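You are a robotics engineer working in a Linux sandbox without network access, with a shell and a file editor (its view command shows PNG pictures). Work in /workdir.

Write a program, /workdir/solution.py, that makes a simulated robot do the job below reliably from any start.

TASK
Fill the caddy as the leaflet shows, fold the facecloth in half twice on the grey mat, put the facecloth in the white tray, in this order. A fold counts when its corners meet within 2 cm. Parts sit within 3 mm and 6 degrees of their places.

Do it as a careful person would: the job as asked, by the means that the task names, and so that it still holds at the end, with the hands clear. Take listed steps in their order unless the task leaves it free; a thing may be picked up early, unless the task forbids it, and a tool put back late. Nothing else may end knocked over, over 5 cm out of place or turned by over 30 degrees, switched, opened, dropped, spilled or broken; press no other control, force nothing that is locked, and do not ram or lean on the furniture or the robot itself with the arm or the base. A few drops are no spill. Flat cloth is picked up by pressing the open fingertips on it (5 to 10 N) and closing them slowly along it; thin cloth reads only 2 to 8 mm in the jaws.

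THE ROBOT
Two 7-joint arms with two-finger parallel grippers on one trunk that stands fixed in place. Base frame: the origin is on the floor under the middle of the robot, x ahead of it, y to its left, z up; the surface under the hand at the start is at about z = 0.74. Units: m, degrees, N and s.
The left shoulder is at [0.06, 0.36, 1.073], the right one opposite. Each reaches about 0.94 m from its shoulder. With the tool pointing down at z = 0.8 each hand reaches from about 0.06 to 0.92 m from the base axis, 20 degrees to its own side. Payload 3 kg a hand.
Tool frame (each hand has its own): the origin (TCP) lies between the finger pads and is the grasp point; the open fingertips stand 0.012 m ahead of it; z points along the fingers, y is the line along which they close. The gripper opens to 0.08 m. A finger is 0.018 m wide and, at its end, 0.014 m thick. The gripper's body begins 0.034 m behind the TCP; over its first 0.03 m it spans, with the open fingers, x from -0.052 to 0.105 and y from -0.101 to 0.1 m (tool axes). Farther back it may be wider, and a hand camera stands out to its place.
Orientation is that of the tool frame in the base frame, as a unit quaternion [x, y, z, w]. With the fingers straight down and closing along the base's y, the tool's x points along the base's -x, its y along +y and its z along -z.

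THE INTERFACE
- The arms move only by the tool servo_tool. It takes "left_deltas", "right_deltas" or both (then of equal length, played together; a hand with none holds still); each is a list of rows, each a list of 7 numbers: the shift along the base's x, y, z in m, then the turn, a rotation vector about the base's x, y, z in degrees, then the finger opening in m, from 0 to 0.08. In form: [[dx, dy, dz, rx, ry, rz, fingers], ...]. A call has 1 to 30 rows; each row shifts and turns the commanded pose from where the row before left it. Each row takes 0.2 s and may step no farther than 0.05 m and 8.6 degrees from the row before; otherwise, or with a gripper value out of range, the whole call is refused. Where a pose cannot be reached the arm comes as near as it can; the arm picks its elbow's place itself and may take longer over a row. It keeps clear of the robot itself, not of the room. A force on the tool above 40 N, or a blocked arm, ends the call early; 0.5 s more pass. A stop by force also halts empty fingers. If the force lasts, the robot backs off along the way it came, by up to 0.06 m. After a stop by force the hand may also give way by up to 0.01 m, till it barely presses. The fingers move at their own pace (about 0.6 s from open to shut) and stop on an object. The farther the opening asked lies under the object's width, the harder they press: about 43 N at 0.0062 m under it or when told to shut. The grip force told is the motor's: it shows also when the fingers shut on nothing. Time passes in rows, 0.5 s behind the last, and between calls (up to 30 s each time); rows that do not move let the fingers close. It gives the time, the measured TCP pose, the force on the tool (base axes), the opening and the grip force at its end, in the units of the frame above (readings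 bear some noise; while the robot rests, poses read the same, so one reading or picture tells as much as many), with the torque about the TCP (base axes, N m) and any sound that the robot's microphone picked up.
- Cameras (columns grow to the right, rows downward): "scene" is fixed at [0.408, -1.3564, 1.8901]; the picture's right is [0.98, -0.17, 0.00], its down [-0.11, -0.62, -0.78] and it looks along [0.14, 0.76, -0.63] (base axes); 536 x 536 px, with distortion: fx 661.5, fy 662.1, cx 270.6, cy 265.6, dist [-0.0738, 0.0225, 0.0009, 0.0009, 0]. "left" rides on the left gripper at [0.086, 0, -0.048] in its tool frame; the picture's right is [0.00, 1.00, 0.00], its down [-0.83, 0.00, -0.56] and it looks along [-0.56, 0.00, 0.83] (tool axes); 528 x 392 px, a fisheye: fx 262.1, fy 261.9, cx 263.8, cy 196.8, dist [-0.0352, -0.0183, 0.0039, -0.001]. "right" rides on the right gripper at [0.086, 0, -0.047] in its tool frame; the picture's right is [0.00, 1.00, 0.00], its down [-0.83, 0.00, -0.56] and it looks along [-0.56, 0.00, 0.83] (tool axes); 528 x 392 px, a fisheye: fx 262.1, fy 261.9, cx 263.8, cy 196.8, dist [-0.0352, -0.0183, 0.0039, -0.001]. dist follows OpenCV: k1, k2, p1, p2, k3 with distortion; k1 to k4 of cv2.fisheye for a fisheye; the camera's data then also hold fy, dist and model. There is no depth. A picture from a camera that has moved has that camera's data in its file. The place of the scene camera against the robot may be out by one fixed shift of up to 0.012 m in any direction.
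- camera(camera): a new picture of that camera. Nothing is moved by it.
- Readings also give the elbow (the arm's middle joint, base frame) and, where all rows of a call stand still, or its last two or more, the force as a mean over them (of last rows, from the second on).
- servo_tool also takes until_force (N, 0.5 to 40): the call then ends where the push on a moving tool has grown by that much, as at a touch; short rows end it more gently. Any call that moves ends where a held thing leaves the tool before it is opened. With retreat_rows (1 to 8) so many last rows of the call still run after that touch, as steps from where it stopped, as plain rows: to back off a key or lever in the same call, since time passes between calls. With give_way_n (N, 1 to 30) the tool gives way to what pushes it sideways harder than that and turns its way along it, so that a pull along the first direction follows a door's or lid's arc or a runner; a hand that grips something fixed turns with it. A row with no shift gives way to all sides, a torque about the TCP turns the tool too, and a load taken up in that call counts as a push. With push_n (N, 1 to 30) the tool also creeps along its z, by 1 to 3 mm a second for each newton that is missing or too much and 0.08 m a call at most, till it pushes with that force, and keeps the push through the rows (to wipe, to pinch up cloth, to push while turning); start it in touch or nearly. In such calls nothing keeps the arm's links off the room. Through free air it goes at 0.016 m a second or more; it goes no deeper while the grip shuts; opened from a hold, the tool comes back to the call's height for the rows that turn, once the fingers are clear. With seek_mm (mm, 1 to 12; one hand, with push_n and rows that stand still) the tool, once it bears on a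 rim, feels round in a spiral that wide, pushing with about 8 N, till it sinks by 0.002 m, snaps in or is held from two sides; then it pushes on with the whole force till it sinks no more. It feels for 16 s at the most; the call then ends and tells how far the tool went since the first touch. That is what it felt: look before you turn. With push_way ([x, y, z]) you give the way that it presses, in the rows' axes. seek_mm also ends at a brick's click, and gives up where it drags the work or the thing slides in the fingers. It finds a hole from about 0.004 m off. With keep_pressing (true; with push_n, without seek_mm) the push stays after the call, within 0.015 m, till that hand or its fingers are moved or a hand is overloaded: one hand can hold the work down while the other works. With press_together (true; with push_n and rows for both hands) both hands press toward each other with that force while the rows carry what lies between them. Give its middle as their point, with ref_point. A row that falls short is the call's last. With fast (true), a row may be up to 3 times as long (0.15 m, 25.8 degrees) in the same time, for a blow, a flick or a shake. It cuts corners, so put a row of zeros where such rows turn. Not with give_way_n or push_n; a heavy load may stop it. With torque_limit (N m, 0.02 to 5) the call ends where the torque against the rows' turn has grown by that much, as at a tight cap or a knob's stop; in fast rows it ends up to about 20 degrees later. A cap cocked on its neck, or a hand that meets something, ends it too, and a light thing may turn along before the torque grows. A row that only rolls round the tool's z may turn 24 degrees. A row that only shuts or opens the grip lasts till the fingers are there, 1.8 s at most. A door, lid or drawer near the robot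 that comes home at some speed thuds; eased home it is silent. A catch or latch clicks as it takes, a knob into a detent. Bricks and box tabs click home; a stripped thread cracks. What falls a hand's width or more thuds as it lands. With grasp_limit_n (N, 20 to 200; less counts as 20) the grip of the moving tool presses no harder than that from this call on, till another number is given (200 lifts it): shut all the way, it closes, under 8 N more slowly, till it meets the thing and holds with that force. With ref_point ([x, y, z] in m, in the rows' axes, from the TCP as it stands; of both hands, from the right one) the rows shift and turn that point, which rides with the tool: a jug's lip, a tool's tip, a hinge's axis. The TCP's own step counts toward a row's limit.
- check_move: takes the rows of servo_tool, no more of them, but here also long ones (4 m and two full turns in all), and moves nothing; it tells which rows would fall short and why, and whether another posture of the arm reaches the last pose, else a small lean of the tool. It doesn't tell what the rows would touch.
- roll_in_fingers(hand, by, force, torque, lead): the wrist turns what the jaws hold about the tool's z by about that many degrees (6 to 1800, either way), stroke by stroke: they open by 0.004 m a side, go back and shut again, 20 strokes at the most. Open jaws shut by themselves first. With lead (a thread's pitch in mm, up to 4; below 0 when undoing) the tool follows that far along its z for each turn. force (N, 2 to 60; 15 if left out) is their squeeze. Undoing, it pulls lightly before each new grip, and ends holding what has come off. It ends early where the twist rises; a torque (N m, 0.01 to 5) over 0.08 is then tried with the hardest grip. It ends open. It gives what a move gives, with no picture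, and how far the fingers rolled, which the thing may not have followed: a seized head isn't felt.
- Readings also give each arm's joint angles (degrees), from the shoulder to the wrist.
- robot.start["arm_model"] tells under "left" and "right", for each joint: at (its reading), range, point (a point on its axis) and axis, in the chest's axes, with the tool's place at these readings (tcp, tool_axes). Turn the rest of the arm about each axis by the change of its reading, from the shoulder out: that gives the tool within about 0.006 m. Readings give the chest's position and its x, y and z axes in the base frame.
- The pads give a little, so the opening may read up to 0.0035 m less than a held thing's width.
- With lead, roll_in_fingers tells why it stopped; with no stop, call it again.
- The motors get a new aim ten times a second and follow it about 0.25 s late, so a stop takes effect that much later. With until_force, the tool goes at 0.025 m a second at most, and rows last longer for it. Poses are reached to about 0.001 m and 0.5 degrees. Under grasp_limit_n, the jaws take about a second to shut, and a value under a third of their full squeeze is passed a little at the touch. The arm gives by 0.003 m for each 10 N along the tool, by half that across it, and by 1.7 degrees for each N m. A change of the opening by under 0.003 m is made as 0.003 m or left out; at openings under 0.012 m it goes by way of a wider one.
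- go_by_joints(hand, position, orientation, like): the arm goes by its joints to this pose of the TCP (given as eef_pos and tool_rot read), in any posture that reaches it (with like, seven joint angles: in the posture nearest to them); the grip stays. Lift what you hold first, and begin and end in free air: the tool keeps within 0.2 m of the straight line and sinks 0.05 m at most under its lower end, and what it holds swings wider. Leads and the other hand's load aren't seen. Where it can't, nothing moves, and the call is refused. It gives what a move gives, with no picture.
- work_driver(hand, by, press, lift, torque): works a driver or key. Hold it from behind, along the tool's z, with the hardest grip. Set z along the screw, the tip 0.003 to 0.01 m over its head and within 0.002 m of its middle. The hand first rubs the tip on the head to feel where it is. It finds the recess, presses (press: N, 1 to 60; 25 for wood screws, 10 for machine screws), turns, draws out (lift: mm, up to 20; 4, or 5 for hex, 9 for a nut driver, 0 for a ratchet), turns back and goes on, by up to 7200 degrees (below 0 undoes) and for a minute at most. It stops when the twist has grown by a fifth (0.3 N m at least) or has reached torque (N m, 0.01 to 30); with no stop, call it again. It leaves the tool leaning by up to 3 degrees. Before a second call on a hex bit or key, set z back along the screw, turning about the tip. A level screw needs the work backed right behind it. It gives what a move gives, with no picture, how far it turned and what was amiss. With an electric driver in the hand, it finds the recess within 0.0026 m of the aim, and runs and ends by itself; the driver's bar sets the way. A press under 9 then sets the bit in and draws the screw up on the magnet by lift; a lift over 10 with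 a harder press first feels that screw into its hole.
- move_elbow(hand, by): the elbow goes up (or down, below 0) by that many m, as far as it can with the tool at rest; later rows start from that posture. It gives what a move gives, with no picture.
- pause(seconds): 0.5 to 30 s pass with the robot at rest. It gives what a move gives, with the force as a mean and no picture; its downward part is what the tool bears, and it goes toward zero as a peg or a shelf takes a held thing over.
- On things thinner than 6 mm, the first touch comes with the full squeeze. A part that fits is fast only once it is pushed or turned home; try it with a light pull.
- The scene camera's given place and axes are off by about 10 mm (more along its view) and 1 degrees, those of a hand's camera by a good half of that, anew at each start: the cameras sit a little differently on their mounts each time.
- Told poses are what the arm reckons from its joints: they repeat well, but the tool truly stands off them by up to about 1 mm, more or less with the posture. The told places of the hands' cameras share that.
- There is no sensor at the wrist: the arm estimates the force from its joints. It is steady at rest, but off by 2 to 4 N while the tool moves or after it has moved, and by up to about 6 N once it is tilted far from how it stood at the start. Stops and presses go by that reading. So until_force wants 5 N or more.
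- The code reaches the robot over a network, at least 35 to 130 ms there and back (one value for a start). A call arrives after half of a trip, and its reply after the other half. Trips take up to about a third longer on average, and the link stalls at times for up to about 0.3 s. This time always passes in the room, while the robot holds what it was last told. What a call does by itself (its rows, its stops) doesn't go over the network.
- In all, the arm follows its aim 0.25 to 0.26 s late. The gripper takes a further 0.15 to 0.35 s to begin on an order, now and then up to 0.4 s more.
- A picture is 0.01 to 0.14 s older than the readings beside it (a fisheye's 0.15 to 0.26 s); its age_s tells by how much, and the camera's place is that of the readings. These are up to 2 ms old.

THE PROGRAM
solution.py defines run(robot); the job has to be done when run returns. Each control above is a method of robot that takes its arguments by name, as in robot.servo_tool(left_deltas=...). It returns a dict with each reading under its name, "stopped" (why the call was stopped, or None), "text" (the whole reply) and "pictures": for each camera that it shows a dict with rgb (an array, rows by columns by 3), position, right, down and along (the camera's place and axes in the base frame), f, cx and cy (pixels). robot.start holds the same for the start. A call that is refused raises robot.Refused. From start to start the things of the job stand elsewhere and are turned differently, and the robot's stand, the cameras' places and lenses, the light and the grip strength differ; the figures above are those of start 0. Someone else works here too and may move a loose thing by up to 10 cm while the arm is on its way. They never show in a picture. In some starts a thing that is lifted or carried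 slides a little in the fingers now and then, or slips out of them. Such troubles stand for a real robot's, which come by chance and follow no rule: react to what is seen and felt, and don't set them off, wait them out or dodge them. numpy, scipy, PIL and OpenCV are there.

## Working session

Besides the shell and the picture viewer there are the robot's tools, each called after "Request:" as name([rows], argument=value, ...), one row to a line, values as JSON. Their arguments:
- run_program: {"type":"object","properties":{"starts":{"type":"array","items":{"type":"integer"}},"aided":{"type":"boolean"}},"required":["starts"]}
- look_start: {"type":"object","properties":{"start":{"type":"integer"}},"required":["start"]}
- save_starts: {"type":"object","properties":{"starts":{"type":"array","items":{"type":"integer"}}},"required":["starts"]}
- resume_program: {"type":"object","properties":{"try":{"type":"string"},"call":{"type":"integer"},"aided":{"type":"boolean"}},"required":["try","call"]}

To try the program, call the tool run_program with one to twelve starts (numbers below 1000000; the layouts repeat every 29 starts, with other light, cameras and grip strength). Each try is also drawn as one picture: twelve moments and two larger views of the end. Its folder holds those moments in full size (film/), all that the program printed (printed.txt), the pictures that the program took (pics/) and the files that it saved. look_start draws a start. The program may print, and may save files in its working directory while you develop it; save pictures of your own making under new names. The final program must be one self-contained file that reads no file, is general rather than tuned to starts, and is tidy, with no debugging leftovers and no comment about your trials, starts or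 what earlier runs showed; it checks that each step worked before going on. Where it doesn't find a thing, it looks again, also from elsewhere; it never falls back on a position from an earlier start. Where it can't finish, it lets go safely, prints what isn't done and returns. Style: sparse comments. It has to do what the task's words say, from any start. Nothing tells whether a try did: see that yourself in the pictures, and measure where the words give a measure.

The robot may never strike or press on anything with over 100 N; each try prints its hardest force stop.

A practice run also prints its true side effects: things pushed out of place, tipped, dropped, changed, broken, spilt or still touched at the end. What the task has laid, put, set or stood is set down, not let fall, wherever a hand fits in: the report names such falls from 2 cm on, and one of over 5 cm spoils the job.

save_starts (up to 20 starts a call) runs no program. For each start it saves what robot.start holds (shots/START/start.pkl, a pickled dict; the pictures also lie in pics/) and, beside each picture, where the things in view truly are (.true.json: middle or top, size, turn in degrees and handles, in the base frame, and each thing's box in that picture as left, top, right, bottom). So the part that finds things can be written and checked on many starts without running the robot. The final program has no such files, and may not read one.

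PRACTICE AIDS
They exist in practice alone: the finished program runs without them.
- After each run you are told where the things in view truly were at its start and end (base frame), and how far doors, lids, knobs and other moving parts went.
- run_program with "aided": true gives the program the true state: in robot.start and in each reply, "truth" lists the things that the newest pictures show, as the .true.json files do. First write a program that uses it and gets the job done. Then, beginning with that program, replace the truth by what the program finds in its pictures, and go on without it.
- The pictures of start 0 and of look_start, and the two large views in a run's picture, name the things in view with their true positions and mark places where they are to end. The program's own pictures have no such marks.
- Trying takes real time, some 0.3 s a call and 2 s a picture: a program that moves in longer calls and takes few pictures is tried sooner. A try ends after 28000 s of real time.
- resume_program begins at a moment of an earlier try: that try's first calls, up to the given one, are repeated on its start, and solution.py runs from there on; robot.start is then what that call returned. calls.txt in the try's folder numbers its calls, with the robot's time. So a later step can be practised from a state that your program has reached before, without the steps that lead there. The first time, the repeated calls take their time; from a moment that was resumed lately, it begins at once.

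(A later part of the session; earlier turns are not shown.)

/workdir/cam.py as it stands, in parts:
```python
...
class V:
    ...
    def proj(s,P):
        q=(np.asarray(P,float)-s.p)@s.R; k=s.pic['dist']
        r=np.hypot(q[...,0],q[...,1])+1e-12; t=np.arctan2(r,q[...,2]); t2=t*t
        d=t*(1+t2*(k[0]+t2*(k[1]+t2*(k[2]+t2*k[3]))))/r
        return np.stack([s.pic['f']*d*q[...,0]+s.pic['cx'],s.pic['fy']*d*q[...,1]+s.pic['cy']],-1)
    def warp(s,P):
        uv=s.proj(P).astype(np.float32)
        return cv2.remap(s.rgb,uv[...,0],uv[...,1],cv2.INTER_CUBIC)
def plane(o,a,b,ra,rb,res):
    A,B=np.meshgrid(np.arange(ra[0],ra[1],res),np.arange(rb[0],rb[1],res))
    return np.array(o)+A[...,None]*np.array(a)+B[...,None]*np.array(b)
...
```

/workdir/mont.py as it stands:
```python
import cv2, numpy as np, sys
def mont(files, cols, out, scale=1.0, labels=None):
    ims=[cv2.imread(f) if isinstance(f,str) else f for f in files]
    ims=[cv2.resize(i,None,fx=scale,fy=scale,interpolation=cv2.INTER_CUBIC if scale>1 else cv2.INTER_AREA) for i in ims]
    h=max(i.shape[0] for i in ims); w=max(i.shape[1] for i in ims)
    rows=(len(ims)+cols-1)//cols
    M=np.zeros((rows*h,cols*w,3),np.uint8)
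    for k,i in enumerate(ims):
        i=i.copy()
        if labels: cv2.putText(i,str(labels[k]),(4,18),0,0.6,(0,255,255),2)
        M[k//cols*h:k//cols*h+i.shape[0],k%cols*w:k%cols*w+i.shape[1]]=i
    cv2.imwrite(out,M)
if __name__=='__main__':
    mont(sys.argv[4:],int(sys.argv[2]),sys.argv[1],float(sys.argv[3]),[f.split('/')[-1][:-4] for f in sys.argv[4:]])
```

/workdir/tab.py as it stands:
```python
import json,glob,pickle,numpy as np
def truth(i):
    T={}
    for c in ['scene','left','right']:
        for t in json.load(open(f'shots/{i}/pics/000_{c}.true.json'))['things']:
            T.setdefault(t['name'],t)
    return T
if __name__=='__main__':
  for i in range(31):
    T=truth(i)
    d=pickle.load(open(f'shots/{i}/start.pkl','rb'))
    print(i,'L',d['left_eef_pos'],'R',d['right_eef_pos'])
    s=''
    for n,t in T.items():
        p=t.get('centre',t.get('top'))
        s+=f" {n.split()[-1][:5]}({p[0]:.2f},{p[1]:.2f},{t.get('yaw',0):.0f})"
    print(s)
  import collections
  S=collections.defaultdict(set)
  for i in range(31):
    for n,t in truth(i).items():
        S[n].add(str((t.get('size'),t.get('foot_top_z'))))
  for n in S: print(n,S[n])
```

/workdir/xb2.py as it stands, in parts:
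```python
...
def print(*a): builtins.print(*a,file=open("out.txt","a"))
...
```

Request:
run_program(starts=[31,32,34,35,36,37,38,40,45,49,54,56], aided=true)

```text
start 31: the program ran to its end; ended at 15 s after 18 calls; force stops 0; side effects: none; picture: runs/040_start31/film.png
truly, at the start (base frame, m): manicure caddy middle [0.775, 0.412, 0.752], turned 62.0 degrees; hand mist bottle middle [0.627, 0.426, 0.783], turned 10.0 degrees; cotton pad jar middle [0.586, 0.359, 0.765], turned -5.0 degrees; buffer block middle [0.601, 0.509, 0.782], turned 55.0 degrees; hand balm tub middle [0.724, 0.191, 0.766], turned -52.0 degrees; finger bowl middle [0.562, 0.438, 0.757], turned -94.0 degrees; cuticle oil dropper middle [0.627, 0.201, 0.775], turned 122.0 degrees; scrubbing brush middle [0.555, 0.226, 0.752], turned -67.0 degrees; wooden jar lid middle [0.563, -0.333, 0.753], turned -173.0 degrees; facecloth middle [0.698, -0.026, 0.743], its own corners [[0.56, 0.138, 0.743], [0.544, -0.163, 0.743], [0.827, -0.184, 0.743], [0.843, 0.117, 0.744]], 100% lying open; grey mat top [0.695, -0.01, 0.74], turned -90.0 degrees; tray top [0.72, -0.344, 0.744], turned -88.0 degrees; white tray middle [0.72, -0.344, 0.755], turned -88.0 degrees
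truly, at the end (base frame, m): manicure caddy middle [0.775, 0.412, 0.752], turned 62.0 degrees; hand mist bottle middle [0.627, 0.426, 0.783], turned 10.0 degrees; cotton pad jar middle [0.586, 0.359, 0.765], turned -5.0 degrees; buffer block middle [0.601, 0.509, 0.782], turned 55.0 degrees; hand balm tub middle [0.724, 0.191, 0.766], turned -52.0 degrees; finger bowl middle [0.562, 0.438, 0.757], turned -94.0 degrees; cuticle oil dropper middle [0.627, 0.201, 0.775], turned 122.0 degrees; scrubbing brush middle [0.555, 0.226, 0.752], turned -67.0 degrees; wooden jar lid middle [0.563, -0.333, 0.753], turned -173.0 degrees; facecloth middle [0.698, -0.026, 0.743], its own corners [[0.56, 0.138, 0.743], [0.544, -0.163, 0.743], [0.827, -0.184, 0.743], [0.843, 0.117, 0.744]], 100% lying open; grey mat top [0.695, -0.01, 0.74], turned -90.0 degrees; tray top [0.72, -0.344, 0.744], turned -88.0 degrees; white tray middle [0.72, -0.344, 0.755], turned -88.0 degrees

start 32: the program ran to its end; ended at 18 s after 18 calls; force stops 0; side effects: none; picture: runs/040_start32/film.png
truly, at the start (base frame, m): manicure caddy middle [0.776, 0.211, 0.752], turned -96.0 degrees; hand mist bottle middle [0.568, 0.383, 0.783], turned 156.0 degrees; cotton pad jar middle [0.571, 0.227, 0.765], turned 38.0 degrees; buffer block middle [0.747, 0.382, 0.782], turned 96.0 degrees; hand balm tub middle [0.645, 0.261, 0.766], turned 168.0 degrees; finger bowl middle [0.561, 0.314, 0.757], turned -100.0 degrees; cuticle oil dropper middle [0.657, 0.135, 0.775], turned 173.0 degrees; scrubbing brush middle [0.562, 0.109, 0.752], turned -53.0 degrees; wooden jar lid middle [0.581, -0.396, 0.753], turned -5.0 degrees; facecloth middle [0.739, -0.105, 0.743],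 its own corners [[0.591, 0.05, 0.743], [0.594, -0.252, 0.743], [0.878, -0.254, 0.743], [0.874, 0.047, 0.744]], 100% lying open; grey mat top [0.695, -0.11, 0.74], turned -90.0 degrees; tray top [0.822, -0.437, 0.744], turned -79.0 degrees
truly, at the end (base frame, m): manicure caddy middle [0.776, 0.211, 0.752], turned -96.0 degrees; hand mist bottle middle [0.568, 0.383, 0.783], turned 156.0 degrees; cotton pad jar middle [0.571, 0.227, 0.765], turned 38.0 degrees; buffer block middle [0.747, 0.382, 0.782], turned 96.0 degrees; hand balm tub middle [0.645, 0.261, 0.766], turned 168.0 degrees; finger bowl middle [0.561, 0.314, 0.757], turned -100.0 degrees; cuticle oil dropper middle [0.657, 0.135, 0.775], turned 173.0 degrees; scrubbing brush middle [0.562, 0.109, 0.752], turned -53.0 degrees; wooden jar lid middle [0.581, -0.396, 0.753], turned -5.0 degrees; facecloth middle [0.739, -0.105, 0.743], its own corners [[0.591, 0.05, 0.743], [0.594, -0.252, 0.743], [0.878, -0.254, 0.743], [0.874, 0.047, 0.744]], 100% lying open; grey mat top [0.695, -0.11, 0.74], turned -90.0 degrees; tray top [0.822, -0.437, 0.744], turned -79.0 degrees

start 34: the program ran to its end; ended at 18 s after 18 calls; force stops 0; side effects: none; picture: runs/040_start34/film.png
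truly, at the start (base frame, m): manicure caddy middle [0.818, 0.366, 0.752], turned -85.0 degrees; hand mist bottle middle [0.643, 0.298, 0.783], turned 116.0 degrees; cotton pad jar middle [0.635, 0.431, 0.765], turned -77.0 degrees; buffer block middle [0.594, 0.527, 0.782], turned -106.0 degrees; hand balm tub middle [0.557, 0.369, 0.766], turned -144.0 degrees; finger bowl middle [0.58, 0.612, 0.757], turned 117.0 degrees; cuticle oil dropper middle [0.561, 0.285, 0.775], turned 55.0 degrees; scrubbing brush middle [0.808, 0.573, 0.752], turned -81.0 degrees; wooden jar lid middle [0.584, -0.189, 0.753], turned -175.0 degrees; facecloth middle [0.741, 0.045, 0.743], its own corners [[0.599, 0.205, 0.743], [0.59, -0.096, 0.743], [0.873, -0.11, 0.743], [0.882, 0.191, 0.744]], 100% lying open; grey mat top [0.695, 0.04, 0.74], turned -90.0 degrees; tray top [0.77, -0.32, 0.744], turned -68.0 degrees; white tray middle [0.77, -0.32, 0.755], turned -68.0 degrees
truly, at the end (base frame, m): manicure caddy middle [0.818, 0.366, 0.752], turned -85.0 degrees; hand mist bottle middle [0.643, 0.298, 0.783], turned 116.0 degrees; cotton pad jar middle [0.635, 0.431, 0.765], turned -77.0 degrees; buffer block middle [0.594, 0.527, 0.782], turned -106.0 degrees; hand balm tub middle [0.557, 0.369, 0.766], turned -144.0 degrees; finger bowl middle [0.58, 0.612, 0.757], turned 117.0 degrees; cuticle oil dropper middle [0.561, 0.285, 0.775], turned 55.0 degrees; scrubbing brush middle [0.808, 0.573, 0.752], turned -81.0 degrees; wooden jar lid middle [0.584, -0.189, 0.753], turned -175.0 degrees; facecloth middle [0.741, 0.045, 0.743], its own corners [[0.599, 0.205, 0.743], [0.59, -0.096, 0.743], [0.873, -0.11, 0.743], [0.882, 0.191, 0.744]], 100% lying open; grey mat top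 [0.695, 0.04, 0.74], turned -90.0 degrees; tray top [0.77, -0.32, 0.744], turned -68.0 degrees; white tray middle [0.77, -0.32, 0.755], turned -68.0 degrees

start 35: the program ran to its end; ended at 17 s after 18 calls; force stops 0; side effects: none; picture: runs/040_start35/film.png
truly, at the start (base frame, m): manicure caddy middle [0.817, 0.246, 0.752], turned 96.0 degrees; hand mist bottle middle [0.557, 0.423, 0.783], turned -73.0 degrees; cotton pad jar middle [0.642, 0.456, 0.765], turned -67.0 degrees; buffer block middle [0.561, 0.195, 0.782], turned 16.0 degrees; hand balm tub middle [0.639, 0.175, 0.766], turned -47.0 degrees; finger bowl middle [0.556, 0.359, 0.757], turned -94.0 degrees; cuticle oil dropper middle [0.563, 0.243, 0.775], turned -127.0 degrees; scrubbing brush middle [0.671, 0.304, 0.752], turned -159.0 degrees; wooden jar lid middle [0.616, -0.26, 0.753], turned 85.0 degrees; facecloth middle [0.72, -0.08, 0.743], its own corners [[0.592, 0.092, 0.743], [0.558, -0.207, 0.743], [0.838, -0.246, 0.743], [0.873, 0.053, 0.744]], 100% lying open; grey mat top [0.695, -0.06, 0.74], turned -90.0 degrees; tray top [0.763, -0.36, 0.744], turned -92.0 degrees; white tray middle [0.763, -0.36, 0.755], turned -92.0 degrees
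truly, at the end (base frame, m): manicure caddy middle [0.817, 0.246, 0.752], turned 96.0 degrees; hand mist bottle middle [0.557, 0.423, 0.783], turned -73.0 degrees; cotton pad jar middle [0.642, 0.456, 0.765], turned -67.0 degrees; buffer block middle [0.561, 0.195, 0.782], turned 16.0 degrees; hand balm tub middle [0.639, 0.175, 0.766], turned -47.0 degrees; finger bowl middle [0.556, 0.359, 0.757], turned -94.0 degrees; cuticle oil dropper middle [0.563, 0.243, 0.775], turned -127.0 degrees; scrubbing brush middle [0.671, 0.304, 0.752], turned -159.0 degrees; wooden jar lid middle [0.616, -0.26, 0.753], turned 85.0 degrees; facecloth middle [0.72, -0.08, 0.743], its own corners [[0.592, 0.092, 0.743], [0.558, -0.207, 0.743], [0.838, -0.246, 0.743], [0.873, 0.053, 0.744]], 100% lying open; grey mat top [0.695, -0.06, 0.74], turned -90.0 degrees; tray top [0.763, -0.36, 0.744], turned -92.0 degrees; white tray middle [0.763, -0.36, 0.755], turned -92.0 degrees

start 36: the program ran to its end; ended at 18 s after 18 calls; force stops 0; side effects: none; picture: runs/040_start36/film.png
truly, at the start (base frame, m): manicure caddy middle [0.803, 0.163, 0.752], turned 81.0 degrees; hand mist bottle middle [0.731, 0.386, 0.783], turned -117.0 degrees; cotton pad jar middle [0.666, 0.211, 0.765], turned 91.0 degrees; buffer block middle [0.659, 0.341, 0.782], turned -15.0 degrees; hand balm tub middle [0.634, 0.101, 0.766], turned 119.0 degrees; finger bowl middle [0.569, 0.308, 0.757], turned 112.0 degrees; cuticle oil dropper middle [0.639, 0.275, 0.775], turned -141.0 degrees; scrubbing brush middle [0.569, 0.164, 0.752], turned -78.0 degrees; wooden jar lid middle [0.664, -0.465, 0.753], turned 122.0 degrees; facecloth middle [0.719, -0.202, 0.743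], its own corners [[0.572, -0.046, 0.743], [0.573, -0.347, 0.743], [0.856, -0.352, 0.743], [0.856, -0.051, 0.744]], 100% lying open; grey mat top [0.695, -0.16, 0.74], turned -90.0 degrees; tray top [0.84, -0.488, 0.744], turned -106.0 degrees
truly, at the end (base frame, m): manicure caddy middle [0.803, 0.163, 0.752], turned 81.0 degrees; hand mist bottle middle [0.731, 0.386, 0.783], turned -117.0 degrees; cotton pad jar middle [0.666, 0.211, 0.765], turned 91.0 degrees; buffer block middle [0.659, 0.341, 0.782], turned -15.0 degrees; hand balm tub middle [0.634, 0.101, 0.766], turned 119.0 degrees; finger bowl middle [0.569, 0.308, 0.757], turned 112.0 degrees; cuticle oil dropper middle [0.639, 0.275, 0.775], turned -141.0 degrees; scrubbing brush middle [0.569, 0.164, 0.752], turned -78.0 degrees; wooden jar lid middle [0.664, -0.465, 0.753], turned 122.0 degrees; facecloth middle [0.719, -0.202, 0.743], its own corners [[0.572, -0.046, 0.743], [0.573, -0.347, 0.743], [0.856, -0.352, 0.743], [0.856, -0.051, 0.744]], 100% lying open; grey mat top [0.695, -0.16, 0.74], turned -90.0 degrees; tray top [0.84, -0.488, 0.744], turned -106.0 degrees

start 37: the program ran to its end; ended at 17 s after 18 calls; force stops 0; side effects: none; picture: runs/040_start37/film.png
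truly, at the start (base frame, m): manicure caddy middle [0.851, 0.355, 0.752], turned -78.0 degrees; hand mist bottle middle [0.731, 0.537, 0.783], turned -128.0 degrees; cotton pad jar middle [0.716, 0.238, 0.765], turned -171.0 degrees; buffer block middle [0.628, 0.626, 0.782], turned -117.0 degrees; hand balm tub middle [0.609, 0.256, 0.766], turned 68.0 degrees; finger bowl middle [0.656, 0.474, 0.757], turned 172.0 degrees; cuticle oil dropper middle [0.727, 0.598, 0.775], turned -133.0 degrees; scrubbing brush middle [0.678, 0.39, 0.752], turned -16.0 degrees; wooden jar lid middle [0.637, -0.191, 0.753], turned -89.0 degrees; facecloth middle [0.721, 0.045, 0.743], its own corners [[0.565, 0.192, 0.743], [0.584, -0.108, 0.743], [0.867, -0.097, 0.743], [0.849, 0.203, 0.744]], 100% lying open; grey mat top [0.745, 0.04, 0.74], turned -90.0 degrees; tray top [0.823, -0.294, 0.744], turned -107.0 degrees
truly, at the end (base frame, m): manicure caddy middle [0.851, 0.355, 0.752], turned -78.0 degrees; hand mist bottle middle [0.731, 0.537, 0.783], turned -128.0 degrees; cotton pad jar middle [0.716, 0.238, 0.765], turned -171.0 degrees; buffer block middle [0.628, 0.626, 0.782], turned -117.0 degrees; hand balm tub middle [0.609, 0.256, 0.766], turned 68.0 degrees; finger bowl middle [0.656, 0.474, 0.757], turned 172.0 degrees; cuticle oil dropper middle [0.727, 0.598, 0.775], turned -133.0 degrees; scrubbing brush middle [0.678, 0.39, 0.752], turned -16.0 degrees; wooden jar lid middle [0.637, -0.191, 0.753], turned -89.0 degrees; facecloth middle [0.721, 0.045, 0.743], its own corners [[0.565, 0.192, 0.743], [0.584, -0.108, 0.743], [0.867, -0.097, 0.743], [0.849, 0.203, 0.744]], 100% lying open; grey mat top [0.745, 0.04, 0.74], turned -90.0 degrees; tray top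 [0.823, -0.294, 0.744], turned -107.0 degrees; white tray middle [0.823, -0.294, 0.755], turned -107.0 degrees

start 38: the program ran to its end; ended at 16 s after 18 calls; force stops 0; side effects: none; picture: runs/040_start38/film.png
truly, at the start (base frame, m): manicure caddy middle [0.823, 0.326, 0.752], turned 90.0 degrees; hand mist bottle middle [0.581, 0.398, 0.783], turned 177.0 degrees; cotton pad jar middle [0.674, 0.418, 0.765], turned -111.0 degrees; buffer block middle [0.714, 0.274, 0.782], turned 125.0 degrees; hand balm tub middle [0.787, 0.144, 0.766], turned -58.0 degrees; finger bowl middle [0.676, 0.145, 0.757], turned 105.0 degrees; cuticle oil dropper middle [0.591, 0.186, 0.775], turned -161.0 degrees; scrubbing brush middle [0.592, 0.309, 0.752], turned 111.0 degrees; wooden jar lid middle [0.555, -0.436, 0.753], turned -141.0 degrees; facecloth middle [0.734, -0.079, 0.743], its own corners [[0.598, 0.086, 0.743], [0.578, -0.214, 0.743], [0.861, -0.238, 0.743], [0.88, 0.062, 0.744]], 100% lying open; grey mat top [0.695, -0.06, 0.74], turned -90.0 degrees; tray top [0.739, -0.363, 0.744], turned -74.0 degrees; white tray middle [0.739, -0.363, 0.755], turned -74.0 degrees
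truly, at the end (base frame, m): manicure caddy middle [0.823, 0.326, 0.752], turned 90.0 degrees; hand mist bottle middle [0.581, 0.398, 0.783], turned 177.0 degrees; cotton pad jar middle [0.674, 0.418, 0.765], turned -111.0 degrees; buffer block middle [0.714, 0.274, 0.782], turned 125.0 degrees; hand balm tub middle [0.787, 0.144, 0.766], turned -58.0 degrees; finger bowl middle [0.676, 0.145, 0.757], turned 105.0 degrees; cuticle oil dropper middle [0.591, 0.186, 0.775], turned -161.0 degrees; scrubbing brush middle [0.592, 0.309, 0.752], turned 111.0 degrees; wooden jar lid middle [0.555, -0.436, 0.753], turned -141.0 degrees; facecloth middle [0.734, -0.079, 0.743], its own corners [[0.598, 0.086, 0.743], [0.578, -0.214, 0.743], [0.861, -0.238, 0.743], [0.88, 0.062, 0.744]], 100% lying open; grey mat top [0.695, -0.06, 0.74], turned -90.0 degrees; tray top [0.739, -0.363, 0.744], turned -74.0 degrees; white tray middle [0.739, -0.363, 0.755], turned -74.0 degrees

start 40: the program ran to its end; ended at 16 s after 18 calls; force stops 0; side effects: none; picture: runs/040_start40/film.png
truly, at the start (base frame, m): manicure caddy middle [0.785, 0.373, 0.752], turned -84.0 degrees; hand mist bottle middle [0.664, 0.511, 0.783], turned -67.0 degrees; cotton pad jar middle [0.522, 0.44, 0.765], turned -28.0 degrees; buffer block middle [0.609, 0.369, 0.782], turned -84.0 degrees; hand balm tub middle [0.644, 0.27, 0.766], turned 167.0 degrees; finger bowl middle [0.614, 0.595, 0.757], turned -14.0 degrees; cuticle oil dropper middle [0.668, 0.364, 0.775], turned 124.0 degrees; scrubbing brush middle [0.57, 0.289, 0.752], turned -123.0 degrees; wooden jar lid middle [0.558, -0.184, 0.753], turned 165.0 degrees; facecloth middle [0.722, 0.044, 0.743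], its own corners [[0.586, 0.21, 0.743], [0.566, -0.091, 0.743], [0.848, -0.116, 0.743], [0.869, 0.185, 0.744]], 100% lying open; grey mat top [0.695, 0.04, 0.74], turned -90.0 degrees; tray top [0.811, -0.295, 0.744], turned -124.0 degrees; white tray middle [0.811, -0.295, 0.755], turned -124.0 degrees
truly, at the end (base frame, m): manicure caddy middle [0.785, 0.373, 0.752], turned -84.0 degrees; hand mist bottle middle [0.664, 0.511, 0.783], turned -67.0 degrees; cotton pad jar middle [0.522, 0.44, 0.765], turned -28.0 degrees; buffer block middle [0.609, 0.369, 0.782], turned -84.0 degrees; hand balm tub middle [0.644, 0.27, 0.766], turned 167.0 degrees; finger bowl middle [0.614, 0.595, 0.757], turned -14.0 degrees; cuticle oil dropper middle [0.668, 0.364, 0.775], turned 124.0 degrees; scrubbing brush middle [0.57, 0.289, 0.752], turned -123.0 degrees; wooden jar lid middle [0.558, -0.184, 0.753], turned 165.0 degrees; facecloth middle [0.722, 0.044, 0.743], its own corners [[0.586, 0.21, 0.743], [0.566, -0.091, 0.743], [0.848, -0.116, 0.743], [0.869, 0.185, 0.744]], 100% lying open; grey mat top [0.695, 0.04, 0.74], turned -90.0 degrees; tray top [0.811, -0.295, 0.744], turned -124.0 degrees; white tray middle [0.811, -0.295, 0.755], turned -124.0 degrees

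start 45: the program ran to its end; ended at 17 s after 18 calls; force stops 0; side effects: none; picture: runs/040_start45/film.png
truly, at the start (base frame, m): manicure caddy middle [0.752, 0.221, 0.752], turned 92.0 degrees; hand mist bottle middle [0.841, 0.385, 0.783], turned 78.0 degrees; cotton pad jar middle [0.812, 0.491, 0.765], turned -120.0 degrees; buffer block middle [0.749, 0.4, 0.782], turned 4.0 degrees; hand balm tub middle [0.564, 0.354, 0.766], turned 49.0 degrees; finger bowl middle [0.578, 0.503, 0.757], turned -29.0 degrees; cuticle oil dropper middle [0.62, 0.294, 0.775], turned -128.0 degrees; scrubbing brush middle [0.598, 0.151, 0.752], turned 126.0 degrees; wooden jar lid middle [0.593, -0.416, 0.753], turned -78.0 degrees; facecloth middle [0.707, -0.082, 0.743], its own corners [[0.543, 0.056, 0.743], [0.579, -0.243, 0.743], [0.861, -0.215, 0.743], [0.826, 0.083, 0.744]], 100% lying open; grey mat top [0.695, -0.06, 0.74], turned -90.0 degrees; tray top [0.788, -0.383, 0.744], turned -72.0 degrees; white tray middle [0.788, -0.383, 0.755], turned -72.0 degrees
truly, at the end (base frame, m): manicure caddy middle [0.752, 0.221, 0.752], turned 92.0 degrees; hand mist bottle middle [0.841, 0.385, 0.783], turned 78.0 degrees; cotton pad jar middle [0.812, 0.491, 0.765], turned -120.0 degrees; buffer block middle [0.749, 0.4, 0.782], turned 4.0 degrees; hand balm tub middle [0.564, 0.354, 0.766], turned 49.0 degrees; finger bowl middle [0.578, 0.503, 0.757], turned -29.0 degrees; cuticle oil dropper middle [0.62, 0.294, 0.775], turned -128.0 degrees; scrubbing brush middle [0.598, 0.151, 0.752], turned 126.0 degrees; wooden jar lid middle [0.593, -0.416, 0.753], turned -78.0 degrees; facecloth middle [0.707, -0.082, 0.743], its own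 corners [[0.543, 0.056, 0.743], [0.579, -0.243, 0.743], [0.861, -0.215, 0.743], [0.826, 0.083, 0.744]], 100% lying open; grey mat top [0.695, -0.06, 0.74], turned -90.0 degrees; tray top [0.788, -0.383, 0.744], turned -72.0 degrees; white tray middle [0.788, -0.383, 0.755], turned -72.0 degrees; manicure leaflet middle [0.993, 0.052, 0.873], turned -96.0 degrees

start 49: the program ran to its end; ended at 16 s after 18 calls; force stops 0; side effects: none; picture: runs/040_start49/film.png
truly, at the start (base frame, m): manicure caddy middle [0.846, 0.371, 0.752], turned 89.0 degrees; hand mist bottle middle [0.745, 0.457, 0.783], turned -81.0 degrees; cotton pad jar middle [0.789, 0.578, 0.765], turned 2.0 degrees; buffer block middle [0.651, 0.233, 0.782], turned -4.0 degrees; hand balm tub middle [0.715, 0.239, 0.766], turned -69.0 degrees; finger bowl middle [0.62, 0.525, 0.757], turned 3.0 degrees; cuticle oil dropper middle [0.676, 0.429, 0.775], turned 143.0 degrees; scrubbing brush middle [0.673, 0.369, 0.752], turned 167.0 degrees; wooden jar lid middle [0.614, -0.297, 0.753], turned -117.0 degrees; facecloth middle [0.769, 0.021, 0.743], its own corners [[0.63, 0.184, 0.743], [0.615, -0.117, 0.743], [0.898, -0.136, 0.743], [0.913, 0.164, 0.744]], 100% lying open; grey mat top [0.745, 0.04, 0.74], turned -90.0 degrees; tray top [0.787, -0.31, 0.744], turned -93.0 degrees; white tray middle [0.787, -0.31, 0.755], turned -93.0 degrees
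truly, at the end (base frame, m): manicure caddy middle [0.846, 0.371, 0.752], turned 89.0 degrees; hand mist bottle middle [0.745, 0.457, 0.783], turned -81.0 degrees; cotton pad jar middle [0.789, 0.578, 0.765], turned 2.0 degrees; buffer block middle [0.651, 0.233, 0.782], turned -4.0 degrees; hand balm tub middle [0.715, 0.239, 0.766], turned -69.0 degrees; finger bowl middle [0.62, 0.525, 0.757], turned 3.0 degrees; cuticle oil dropper middle [0.676, 0.429, 0.775], turned 143.0 degrees; scrubbing brush middle [0.673, 0.369, 0.752], turned 167.0 degrees; wooden jar lid middle [0.614, -0.297, 0.753], turned -117.0 degrees; facecloth middle [0.769, 0.021, 0.743], its own corners [[0.63, 0.184, 0.743], [0.615, -0.117, 0.743], [0.898, -0.136, 0.743], [0.913, 0.164, 0.744]], 100% lying open; grey mat top [0.745, 0.04, 0.74], turned -90.0 degrees; tray top [0.787, -0.31, 0.744], turned -93.0 degrees; white tray middle [0.787, -0.31, 0.755], turned -93.0 degrees

start 54: the program ran to its end; ended at 17 s after 18 calls; force stops 0; side effects: none; picture: runs/040_start54/film.png
truly, at the start (base frame, m): manicure caddy middle [0.776, 0.332, 0.752], turned -97.0 degrees; hand mist bottle middle [0.64, 0.391, 0.783], turned 154.0 degrees; cotton pad jar middle [0.832, 0.083, 0.765], turned 73.0 degrees; buffer block middle [0.632, 0.154, 0.782], turned 178.0 degrees; hand balm tub middle [0.56, 0.09, 0.766], turned -67.0 degrees; finger bowl middle [0.567, 0.406, 0.757], turned 118.0 degrees; cuticle oil dropper middle [0.582, 0.29, 0.775], turned 141.0 degrees; scrubbing brush middle [0.586, 0.219, 0.752], turned -179.0 degrees; wooden jar lid middle [0.539, -0.348, 0.753], turned -177.0 degrees; facecloth middle [0.675, -0.118, 0.743], its own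 corners [[0.522, 0.032, 0.743], [0.535, -0.269, 0.743], [0.819, -0.262, 0.743], [0.805, 0.038, 0.744]], 100% lying open; grey mat top [0.695, -0.11, 0.74], turned -90.0 degrees; tray top [0.731, -0.43, 0.744], turned -77.0 degrees; white tray middle [0.731, -0.43, 0.755], turned -77.0 degrees
truly, at the end (base frame, m): manicure caddy middle [0.776, 0.332, 0.752], turned -97.0 degrees; hand mist bottle middle [0.64, 0.391, 0.783], turned 154.0 degrees; cotton pad jar middle [0.832, 0.083, 0.765], turned 73.0 degrees; buffer block middle [0.632, 0.154, 0.782], turned 178.0 degrees; hand balm tub middle [0.56, 0.09, 0.766], turned -67.0 degrees; finger bowl middle [0.567, 0.406, 0.757], turned 118.0 degrees; cuticle oil dropper middle [0.582, 0.29, 0.775], turned 141.0 degrees; scrubbing brush middle [0.586, 0.219, 0.752], turned -179.0 degrees; wooden jar lid middle [0.539, -0.348, 0.753], turned -177.0 degrees; facecloth middle [0.675, -0.118, 0.743], its own corners [[0.522, 0.032, 0.743], [0.535, -0.269, 0.743], [0.819, -0.262, 0.743], [0.805, 0.038, 0.744]], 100% lying open; grey mat top [0.695, -0.11, 0.74], turned -90.0 degrees; tray top [0.731, -0.43, 0.744], turned -77.0 degrees; white tray middle [0.731, -0.43, 0.755], turned -77.0 degrees

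start 56: the program ran to its end; ended at 18 s after 18 calls; force stops 0; side effects: none; picture: runs/040_start56/film.png
truly, at the start (base frame, m): manicure caddy middle [0.8, 0.335, 0.752], turned 77.0 degrees; hand mist bottle middle [0.633, 0.629, 0.783], turned 39.0 degrees; cotton pad jar middle [0.61, 0.367, 0.765], turned -2.0 degrees; buffer block middle [0.525, 0.371, 0.782], turned -5.0 degrees; hand balm tub middle [0.646, 0.292, 0.766], turned -33.0 degrees; finger bowl middle [0.565, 0.448, 0.757], turned -94.0 degrees; cuticle oil dropper middle [0.561, 0.595, 0.775], turned 171.0 degrees; scrubbing brush middle [0.563, 0.251, 0.752], turned 105.0 degrees; wooden jar lid middle [0.563, -0.192, 0.753], turned -153.0 degrees; facecloth middle [0.696, 0.039, 0.743], its own corners [[0.542, 0.189, 0.743], [0.556, -0.112, 0.743], [0.84, -0.106, 0.743], [0.826, 0.195, 0.744]], 100% lying open; grey mat top [0.695, 0.04, 0.74], turned -90.0 degrees; tray top [0.816, -0.249, 0.744], turned -89.0 degrees
truly, at the end (base frame, m): manicure caddy middle [0.8, 0.335, 0.752], turned 77.0 degrees; hand mist bottle middle [0.633, 0.629, 0.783], turned 39.0 degrees; cotton pad jar middle [0.61, 0.367, 0.765], turned -2.0 degrees; buffer block middle [0.525, 0.371, 0.782], turned -5.0 degrees; hand balm tub middle [0.646, 0.292, 0.766], turned -33.0 degrees; finger bowl middle [0.565, 0.448, 0.757], turned -94.0 degrees; cuticle oil dropper middle [0.561, 0.595, 0.775], turned 171.0 degrees; scrubbing brush middle [0.563, 0.251, 0.752], turned 105.0 degrees; wooden jar lid middle [0.563, -0.192, 0.753], turned -153.0 degrees; facecloth middle [0.696, 0.039, 0.743], its own corners [[0.542, 0.189, 0.743], [0.556, -0.112, 0.743], [0.84, -0.106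, 0.743], [0.826, 0.195, 0.744]], 100% lying open; grey mat top [0.695, 0.04, 0.74], turned -90.0 degrees; tray top [0.816, -0.249, 0.744], turned -89.0 degrees; white tray middle [0.816, -0.249, 0.755], turned -89.0 degrees
```

```bash
cd /workdir; python3 -c "
import pickle,cv2,numpy as np
from mont import mont
L=pickle.load(open('runs/040_start37/log.pkl','rb'))
S=[l for l in L if l['cam']=='left']+[l for l in L if l['cam']=='right']
mont([cv2.rotate(l['pic']['rgb'][...,::-1].copy(),cv2.ROTATE_180) for l in S],3,'v/a.png',1.0,[l['cam'] for l in S])
"
```

```text
(no output)
```

View /workdir/v/a.png

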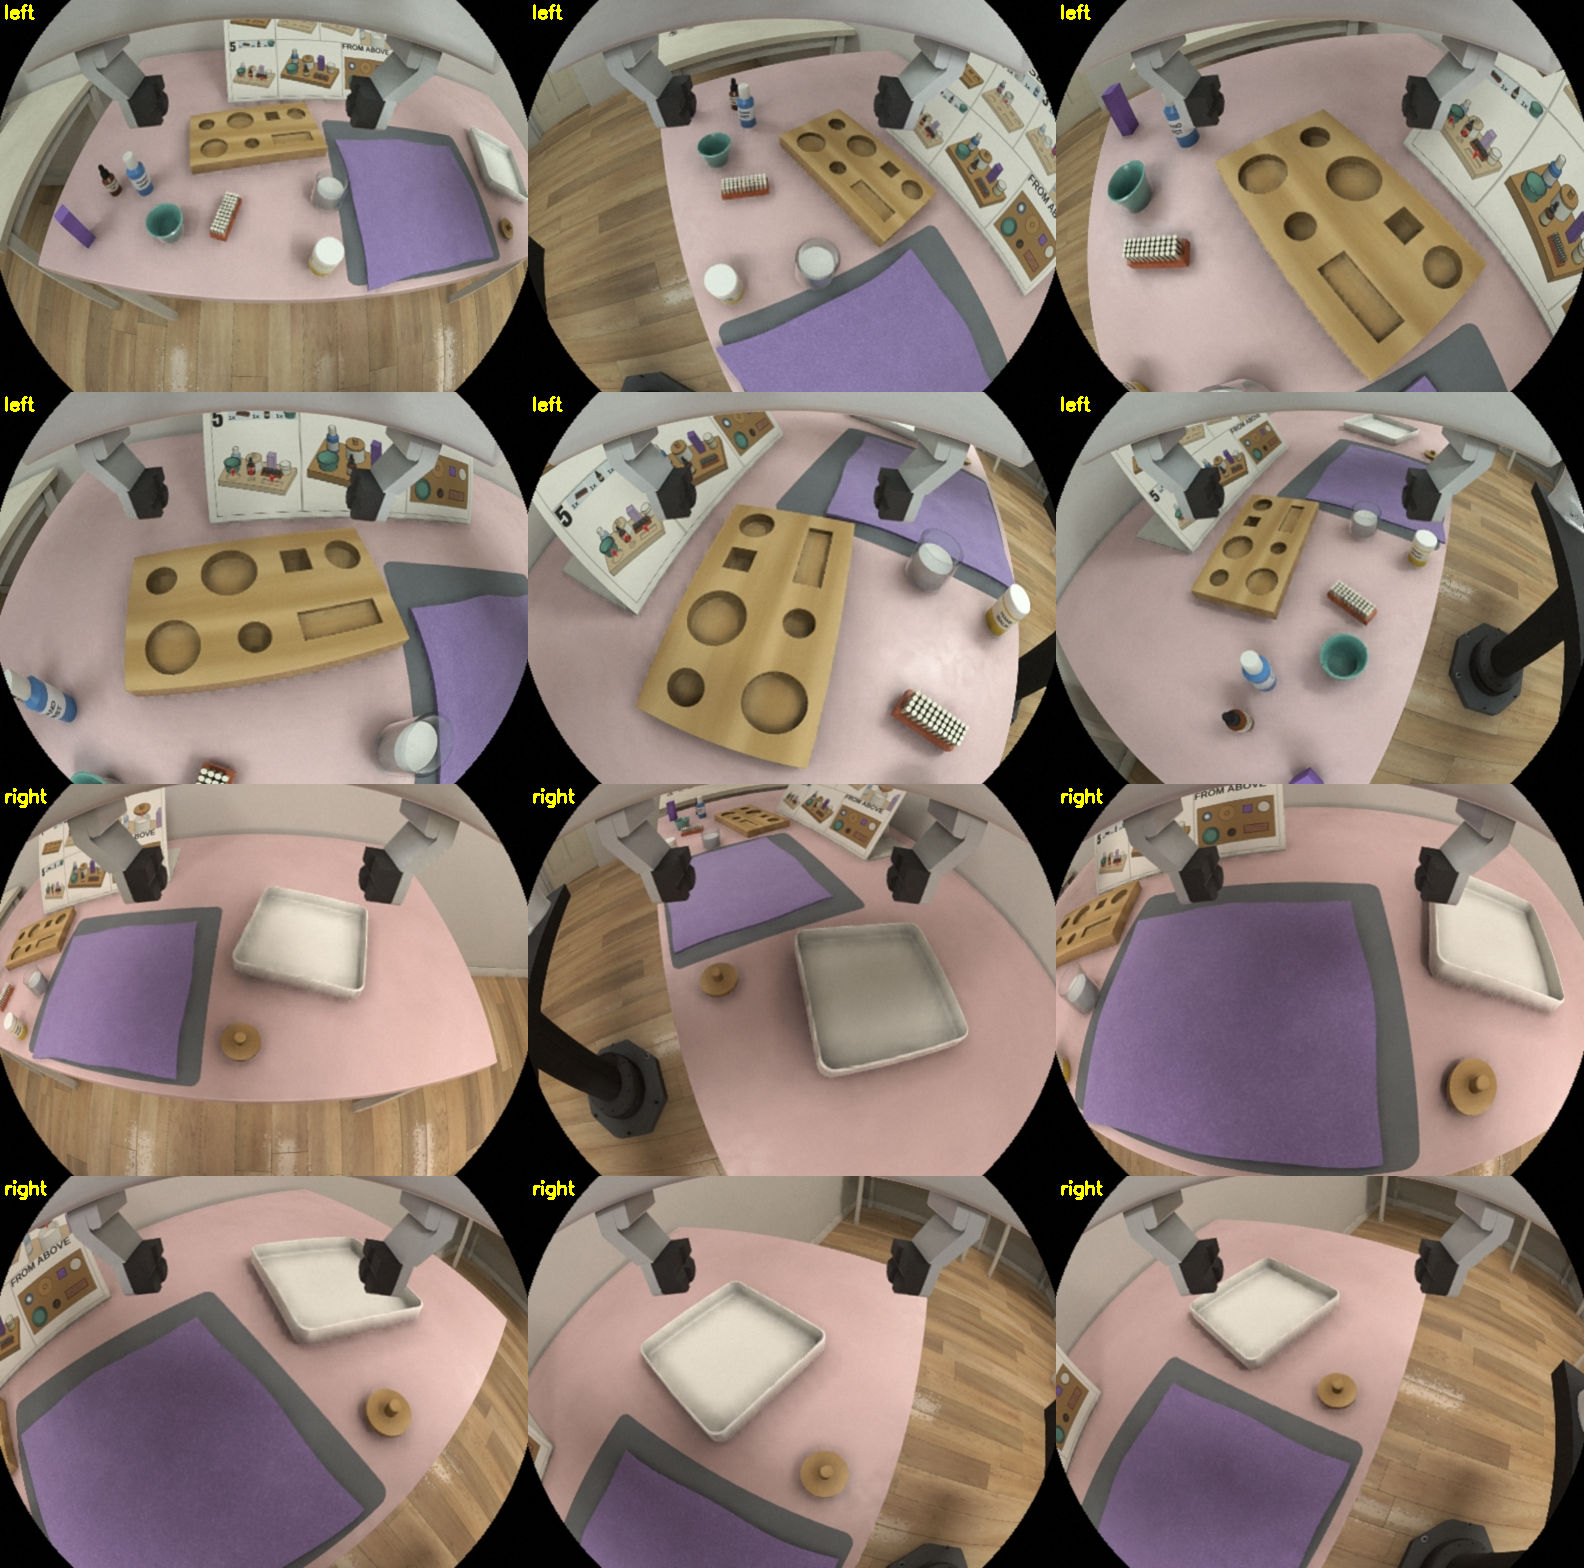

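```bash
cd /workdir; cat > col.py <<'E'
from cam import *; import glob
from tab import truth
def lc(rgb):
    r=np.log(np.asarray(rgb,float)+4); return np.stack([r[...,0]-r[...,1],r[...,2]-r[...,1],r.mean(-1)],-1)
S={}
for d in sorted(glob.glob('runs/040*')):
    k=int(d.split('start')[1]); T=truth(k%29); L=pickle.load(open(d+'/log.pkl','rb'))
    for l in L:
        for t in l['truth']: T.setdefault(t['name'],t)
    for cam in ('left','right'):
        VV=[V(l['pic']) for l in L if l['cam']==cam]
        G=plane([0,0,.74],[1,0,0],[0,1,0],(.56,.86),(.25,.6) if cam=='left' else (-.7,-.35),.004)
        im=lc(VV[0].warp(G)).reshape(-1,3); ref=np.median(im,0)
        S.setdefault(cam+'ref',[]).append(ref)
        def put(name,item,r,z,views=(0,1,5),off=(0,0)):
            c=np.array(T[item].get('centre',T[item].get('top')))[:2]+off
            for i in views:
                v=VV[i]; u=v.p[:2]-c; u/=np.linalg.norm(u); P=np.r_[c+u*r,.74+z]; q=v.proj(P)
                if not(5<q[0]<523 and 5<q[1]<260): continue
                x,y=np.round(q).astype(int); S.setdefault(name,[]).append(lc(v.rgb[y-1:y+2,x-1:x+2].reshape(-1,3).mean(0))-ref)
        if cam=='left':
            put('cap','hand mist bottle',0,.083); put('blue','hand mist bottle',.012,.058); put('bluelow','hand mist bottle',.015,.01)
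            put('pad','cotton pad jar',0,.033); put('padside','cotton pad jar',.02,.015); put('tubtop','hand balm tub',0,.052); put('yellow','hand balm tub',.018,.008); put('tublabel','hand balm tub',.018,.028)
            put('block','buffer block',0,.07); put('blocktop','buffer block',0,.085);put('bowl','finger bowl',0,.035); put('bulb','cuticle oil dropper',0,.058); put('brown','cuticle oil dropper',.012,.006);put('brownup','cuticle oil dropper',.01,.04); put('dlabel','cuticle oil dropper',.012,.022)
            put('bristle','scrubbing brush',0,.024); put('red','scrubbing brush',.014,.005); put('caddy','manicure caddy',0,.024,range(6)); put('mat','grey mat',0,0,(0,1),(.16,.17))
        else:
            put('lid','wooden jar lid',.015,.014,range(6)); put('tray','tray',0,.004,range(6)); put('cloth','facecloth',0,.005,range(6)); put('matR','grey mat',0,0,range(6),(.163,-.173))
np.set_printoptions(precision=2,suppress=True)
for k,v in S.items(): v=np.array(v); print(f'{k:9s}',len(v),np.median(v,0),np.percentile(v,10,0),np.percentile(v,90,0))
E
python3 col.py
```

```text
leftref   12 [ 0.17 -0.03  5.08] [ 0.12 -0.04  4.94] [0.2  0.   5.24]
cap       28 [-0.14 -0.02  0.27] [-0.16 -0.04 -0.03] [-0.06 -0.    0.39]
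blue      30 [-0.48  0.31 -0.31] [-0.56  0.24 -0.51] [-0.37  0.34 -0.1 ]
bluelow   34 [-0.26  0.2  -0.48] [-0.44  0.05 -0.8 ] [-0.06  0.31 -0.09]
pad       31 [-0.15 -0.01  0.18] [-0.16 -0.02  0.06] [-0.14 -0.    0.29]
padside   33 [-0.07 -0.   -0.3 ] [-0.12 -0.02 -0.46] [-0.02  0.02 -0.04]
tubtop    28 [-0.15 -0.01  0.32] [-0.16 -0.03  0.2 ] [-0.14 -0.01  0.46]
yellow    30 [ 0.02 -0.25 -0.3 ] [-0.08 -0.56 -0.6 ] [ 0.07 -0.03 -0.02]
tublabel  29 [-0.08 -0.09 -0.09] [-0.11 -0.19 -0.33] [-0.04 -0.04  0.1 ]
block     28 [ 0.11  0.54 -0.23] [ 0.08  0.53 -0.45] [ 0.15  0.56 -0.12]
blocktop  27 [ 0.09  0.54 -0.19] [ 0.07  0.51 -0.26] [ 0.1   0.55 -0.05]
bowl      31 [-0.61 -0.05 -0.93] [-0.66 -0.07 -1.18] [-0.51 -0.04 -0.67]
bulb      30 [-0.05 -0.   -1.4 ] [-0.14 -0.04 -1.77] [ 0.01  0.04 -0.08]
brown     34 [ 0.04 -0.07 -0.42] [-0.   -0.16 -1.23] [ 0.2  0.  -0.1]
brownup   31 [ 0.18 -0.24 -0.96] [-0.01 -0.47 -1.39] [ 0.35 -0.04 -0.27]
dlabel    33 [-0.01 -0.1  -0.34] [-0.05 -0.16 -0.88] [ 0.13 -0.   -0.01]
bristle   31 [-0.1  -0.07 -0.04] [-0.13 -0.08 -0.17] [-0.06 -0.05  0.17]
red       32 [ 0.14 -0.12 -0.64] [-0.11 -0.36 -0.96] [ 0.45 -0.03 -0.02]
caddy     66 [ 0.06 -0.41 -0.24] [ 0.04 -0.43 -0.37] [ 0.07 -0.39 -0.15]
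mat       22 [-0.14  0.03 -0.31] [-0.19 -0.32 -0.5 ] [ 0.03  0.04 -0.02]
rightref  12 [ 0.17 -0.02  5.17] [ 0.14 -0.07  4.97] [ 0.19 -0.    5.3 ]
lid       68 [ 0.06 -0.37 -0.5 ] [ 0.04 -0.42 -0.81] [ 0.09 -0.3  -0.26]
tray      42 [-0.14 -0.02  0.14] [-0.15 -0.04 -0.06] [-0.13 -0.01  0.21]
cloth     58 [ 0.02  0.33 -0.66] [ 0.    0.31 -0.85] [ 0.04  0.36 -0.39]
matR      38 [-0.04  0.02 -0.49] [-0.15 -0.01 -0.87] [ 0.01  0.06 -0.14]
```

```bash
cd /workdir; cat > sideview.py <<'E'
from cam import *; from mont import mont
L=pickle.load(open('runs/004_start0/log.pkl','rb')); c=np.load('corr0L.npy')
from tab import truth
T=truth(0); ims=[];lab=[]
for n in ['hand mist bottle','cuticle oil dropper','finger bowl','cotton pad jar','hand balm tub','scrubbing brush']:
    S=[l for l in L if l['tag']==n]
    for l in S[:3]:
        print(n,l['st']['left_eef_pos'],l['st']['left_tool_rot'])
        im=cv2.rotate(l['pic']['rgb'][...,::-1].copy(),cv2.ROTATE_180)
        ims.append(im[20:280,164:364]); lab.append(n[-6:])
mont(ims,6,'v/a.png',1.5,lab)
E
python3 sideview.py
```

```text
hand mist bottle [0.7333, 0.4983, 0.8534] [-0.001, 1.0, -0.002, 0.006]
hand mist bottle [0.7334, 0.4984, 0.8531] [0.502, 0.865, -0.003, 0.003]
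hand mist bottle [0.733, 0.4985, 0.8535] [-0.499, 0.866, 0.002, 0.005]
cuticle oil dropper [0.6731, 0.5071, 0.8527] [0.002, 1.0, 0.001, 0.006]
cuticle oil dropper [0.6735, 0.5076, 0.8529] [0.501, 0.866, -0.003, 0.004]
cuticle oil dropper [0.6733, 0.5068, 0.8533] [-0.5, 0.866, 0.002, 0.004]
finger bowl [0.5574, 0.355, 0.8534] [0.002, 1.0, 0.001, 0.006]
finger bowl [0.5578, 0.355, 0.8534] [0.501, 0.866, -0.001, 0.005]
finger bowl [0.5577, 0.355, 0.8526] [-0.498, 0.867, 0.004, 0.005]
cotton pad jar [0.5993, 0.2762, 0.8528] [0.001, 1.0, 0.0, 0.007]
cotton pad jar [0.5993, 0.2762, 0.8533] [0.5, 0.866, -0.002, 0.005]
cotton pad jar [0.5994, 0.2758, 0.8533] [-0.498, 0.867, 0.003, 0.007]
hand balm tub [0.6022, 0.152, 0.8532] [-0.002, 1.0, 0.001, 0.004]
hand balm tub [0.6023, 0.1521, 0.8532] [0.5, 0.866, -0.003, 0.004]
hand balm tub [0.602, 0.152, 0.8533] [-0.498, 0.867, 0.002, 0.006]
scrubbing brush [0.6974, 0.1327, 0.853] [0.001, 1.0, 0.003, 0.004]
scrubbing brush [0.6974, 0.1331, 0.8531] [0.5, 0.866, -0.004, 0.004]
scrubbing brush [0.6977, 0.1332, 0.8531] [-0.499, 0.867, 0.002, 0.005]
```

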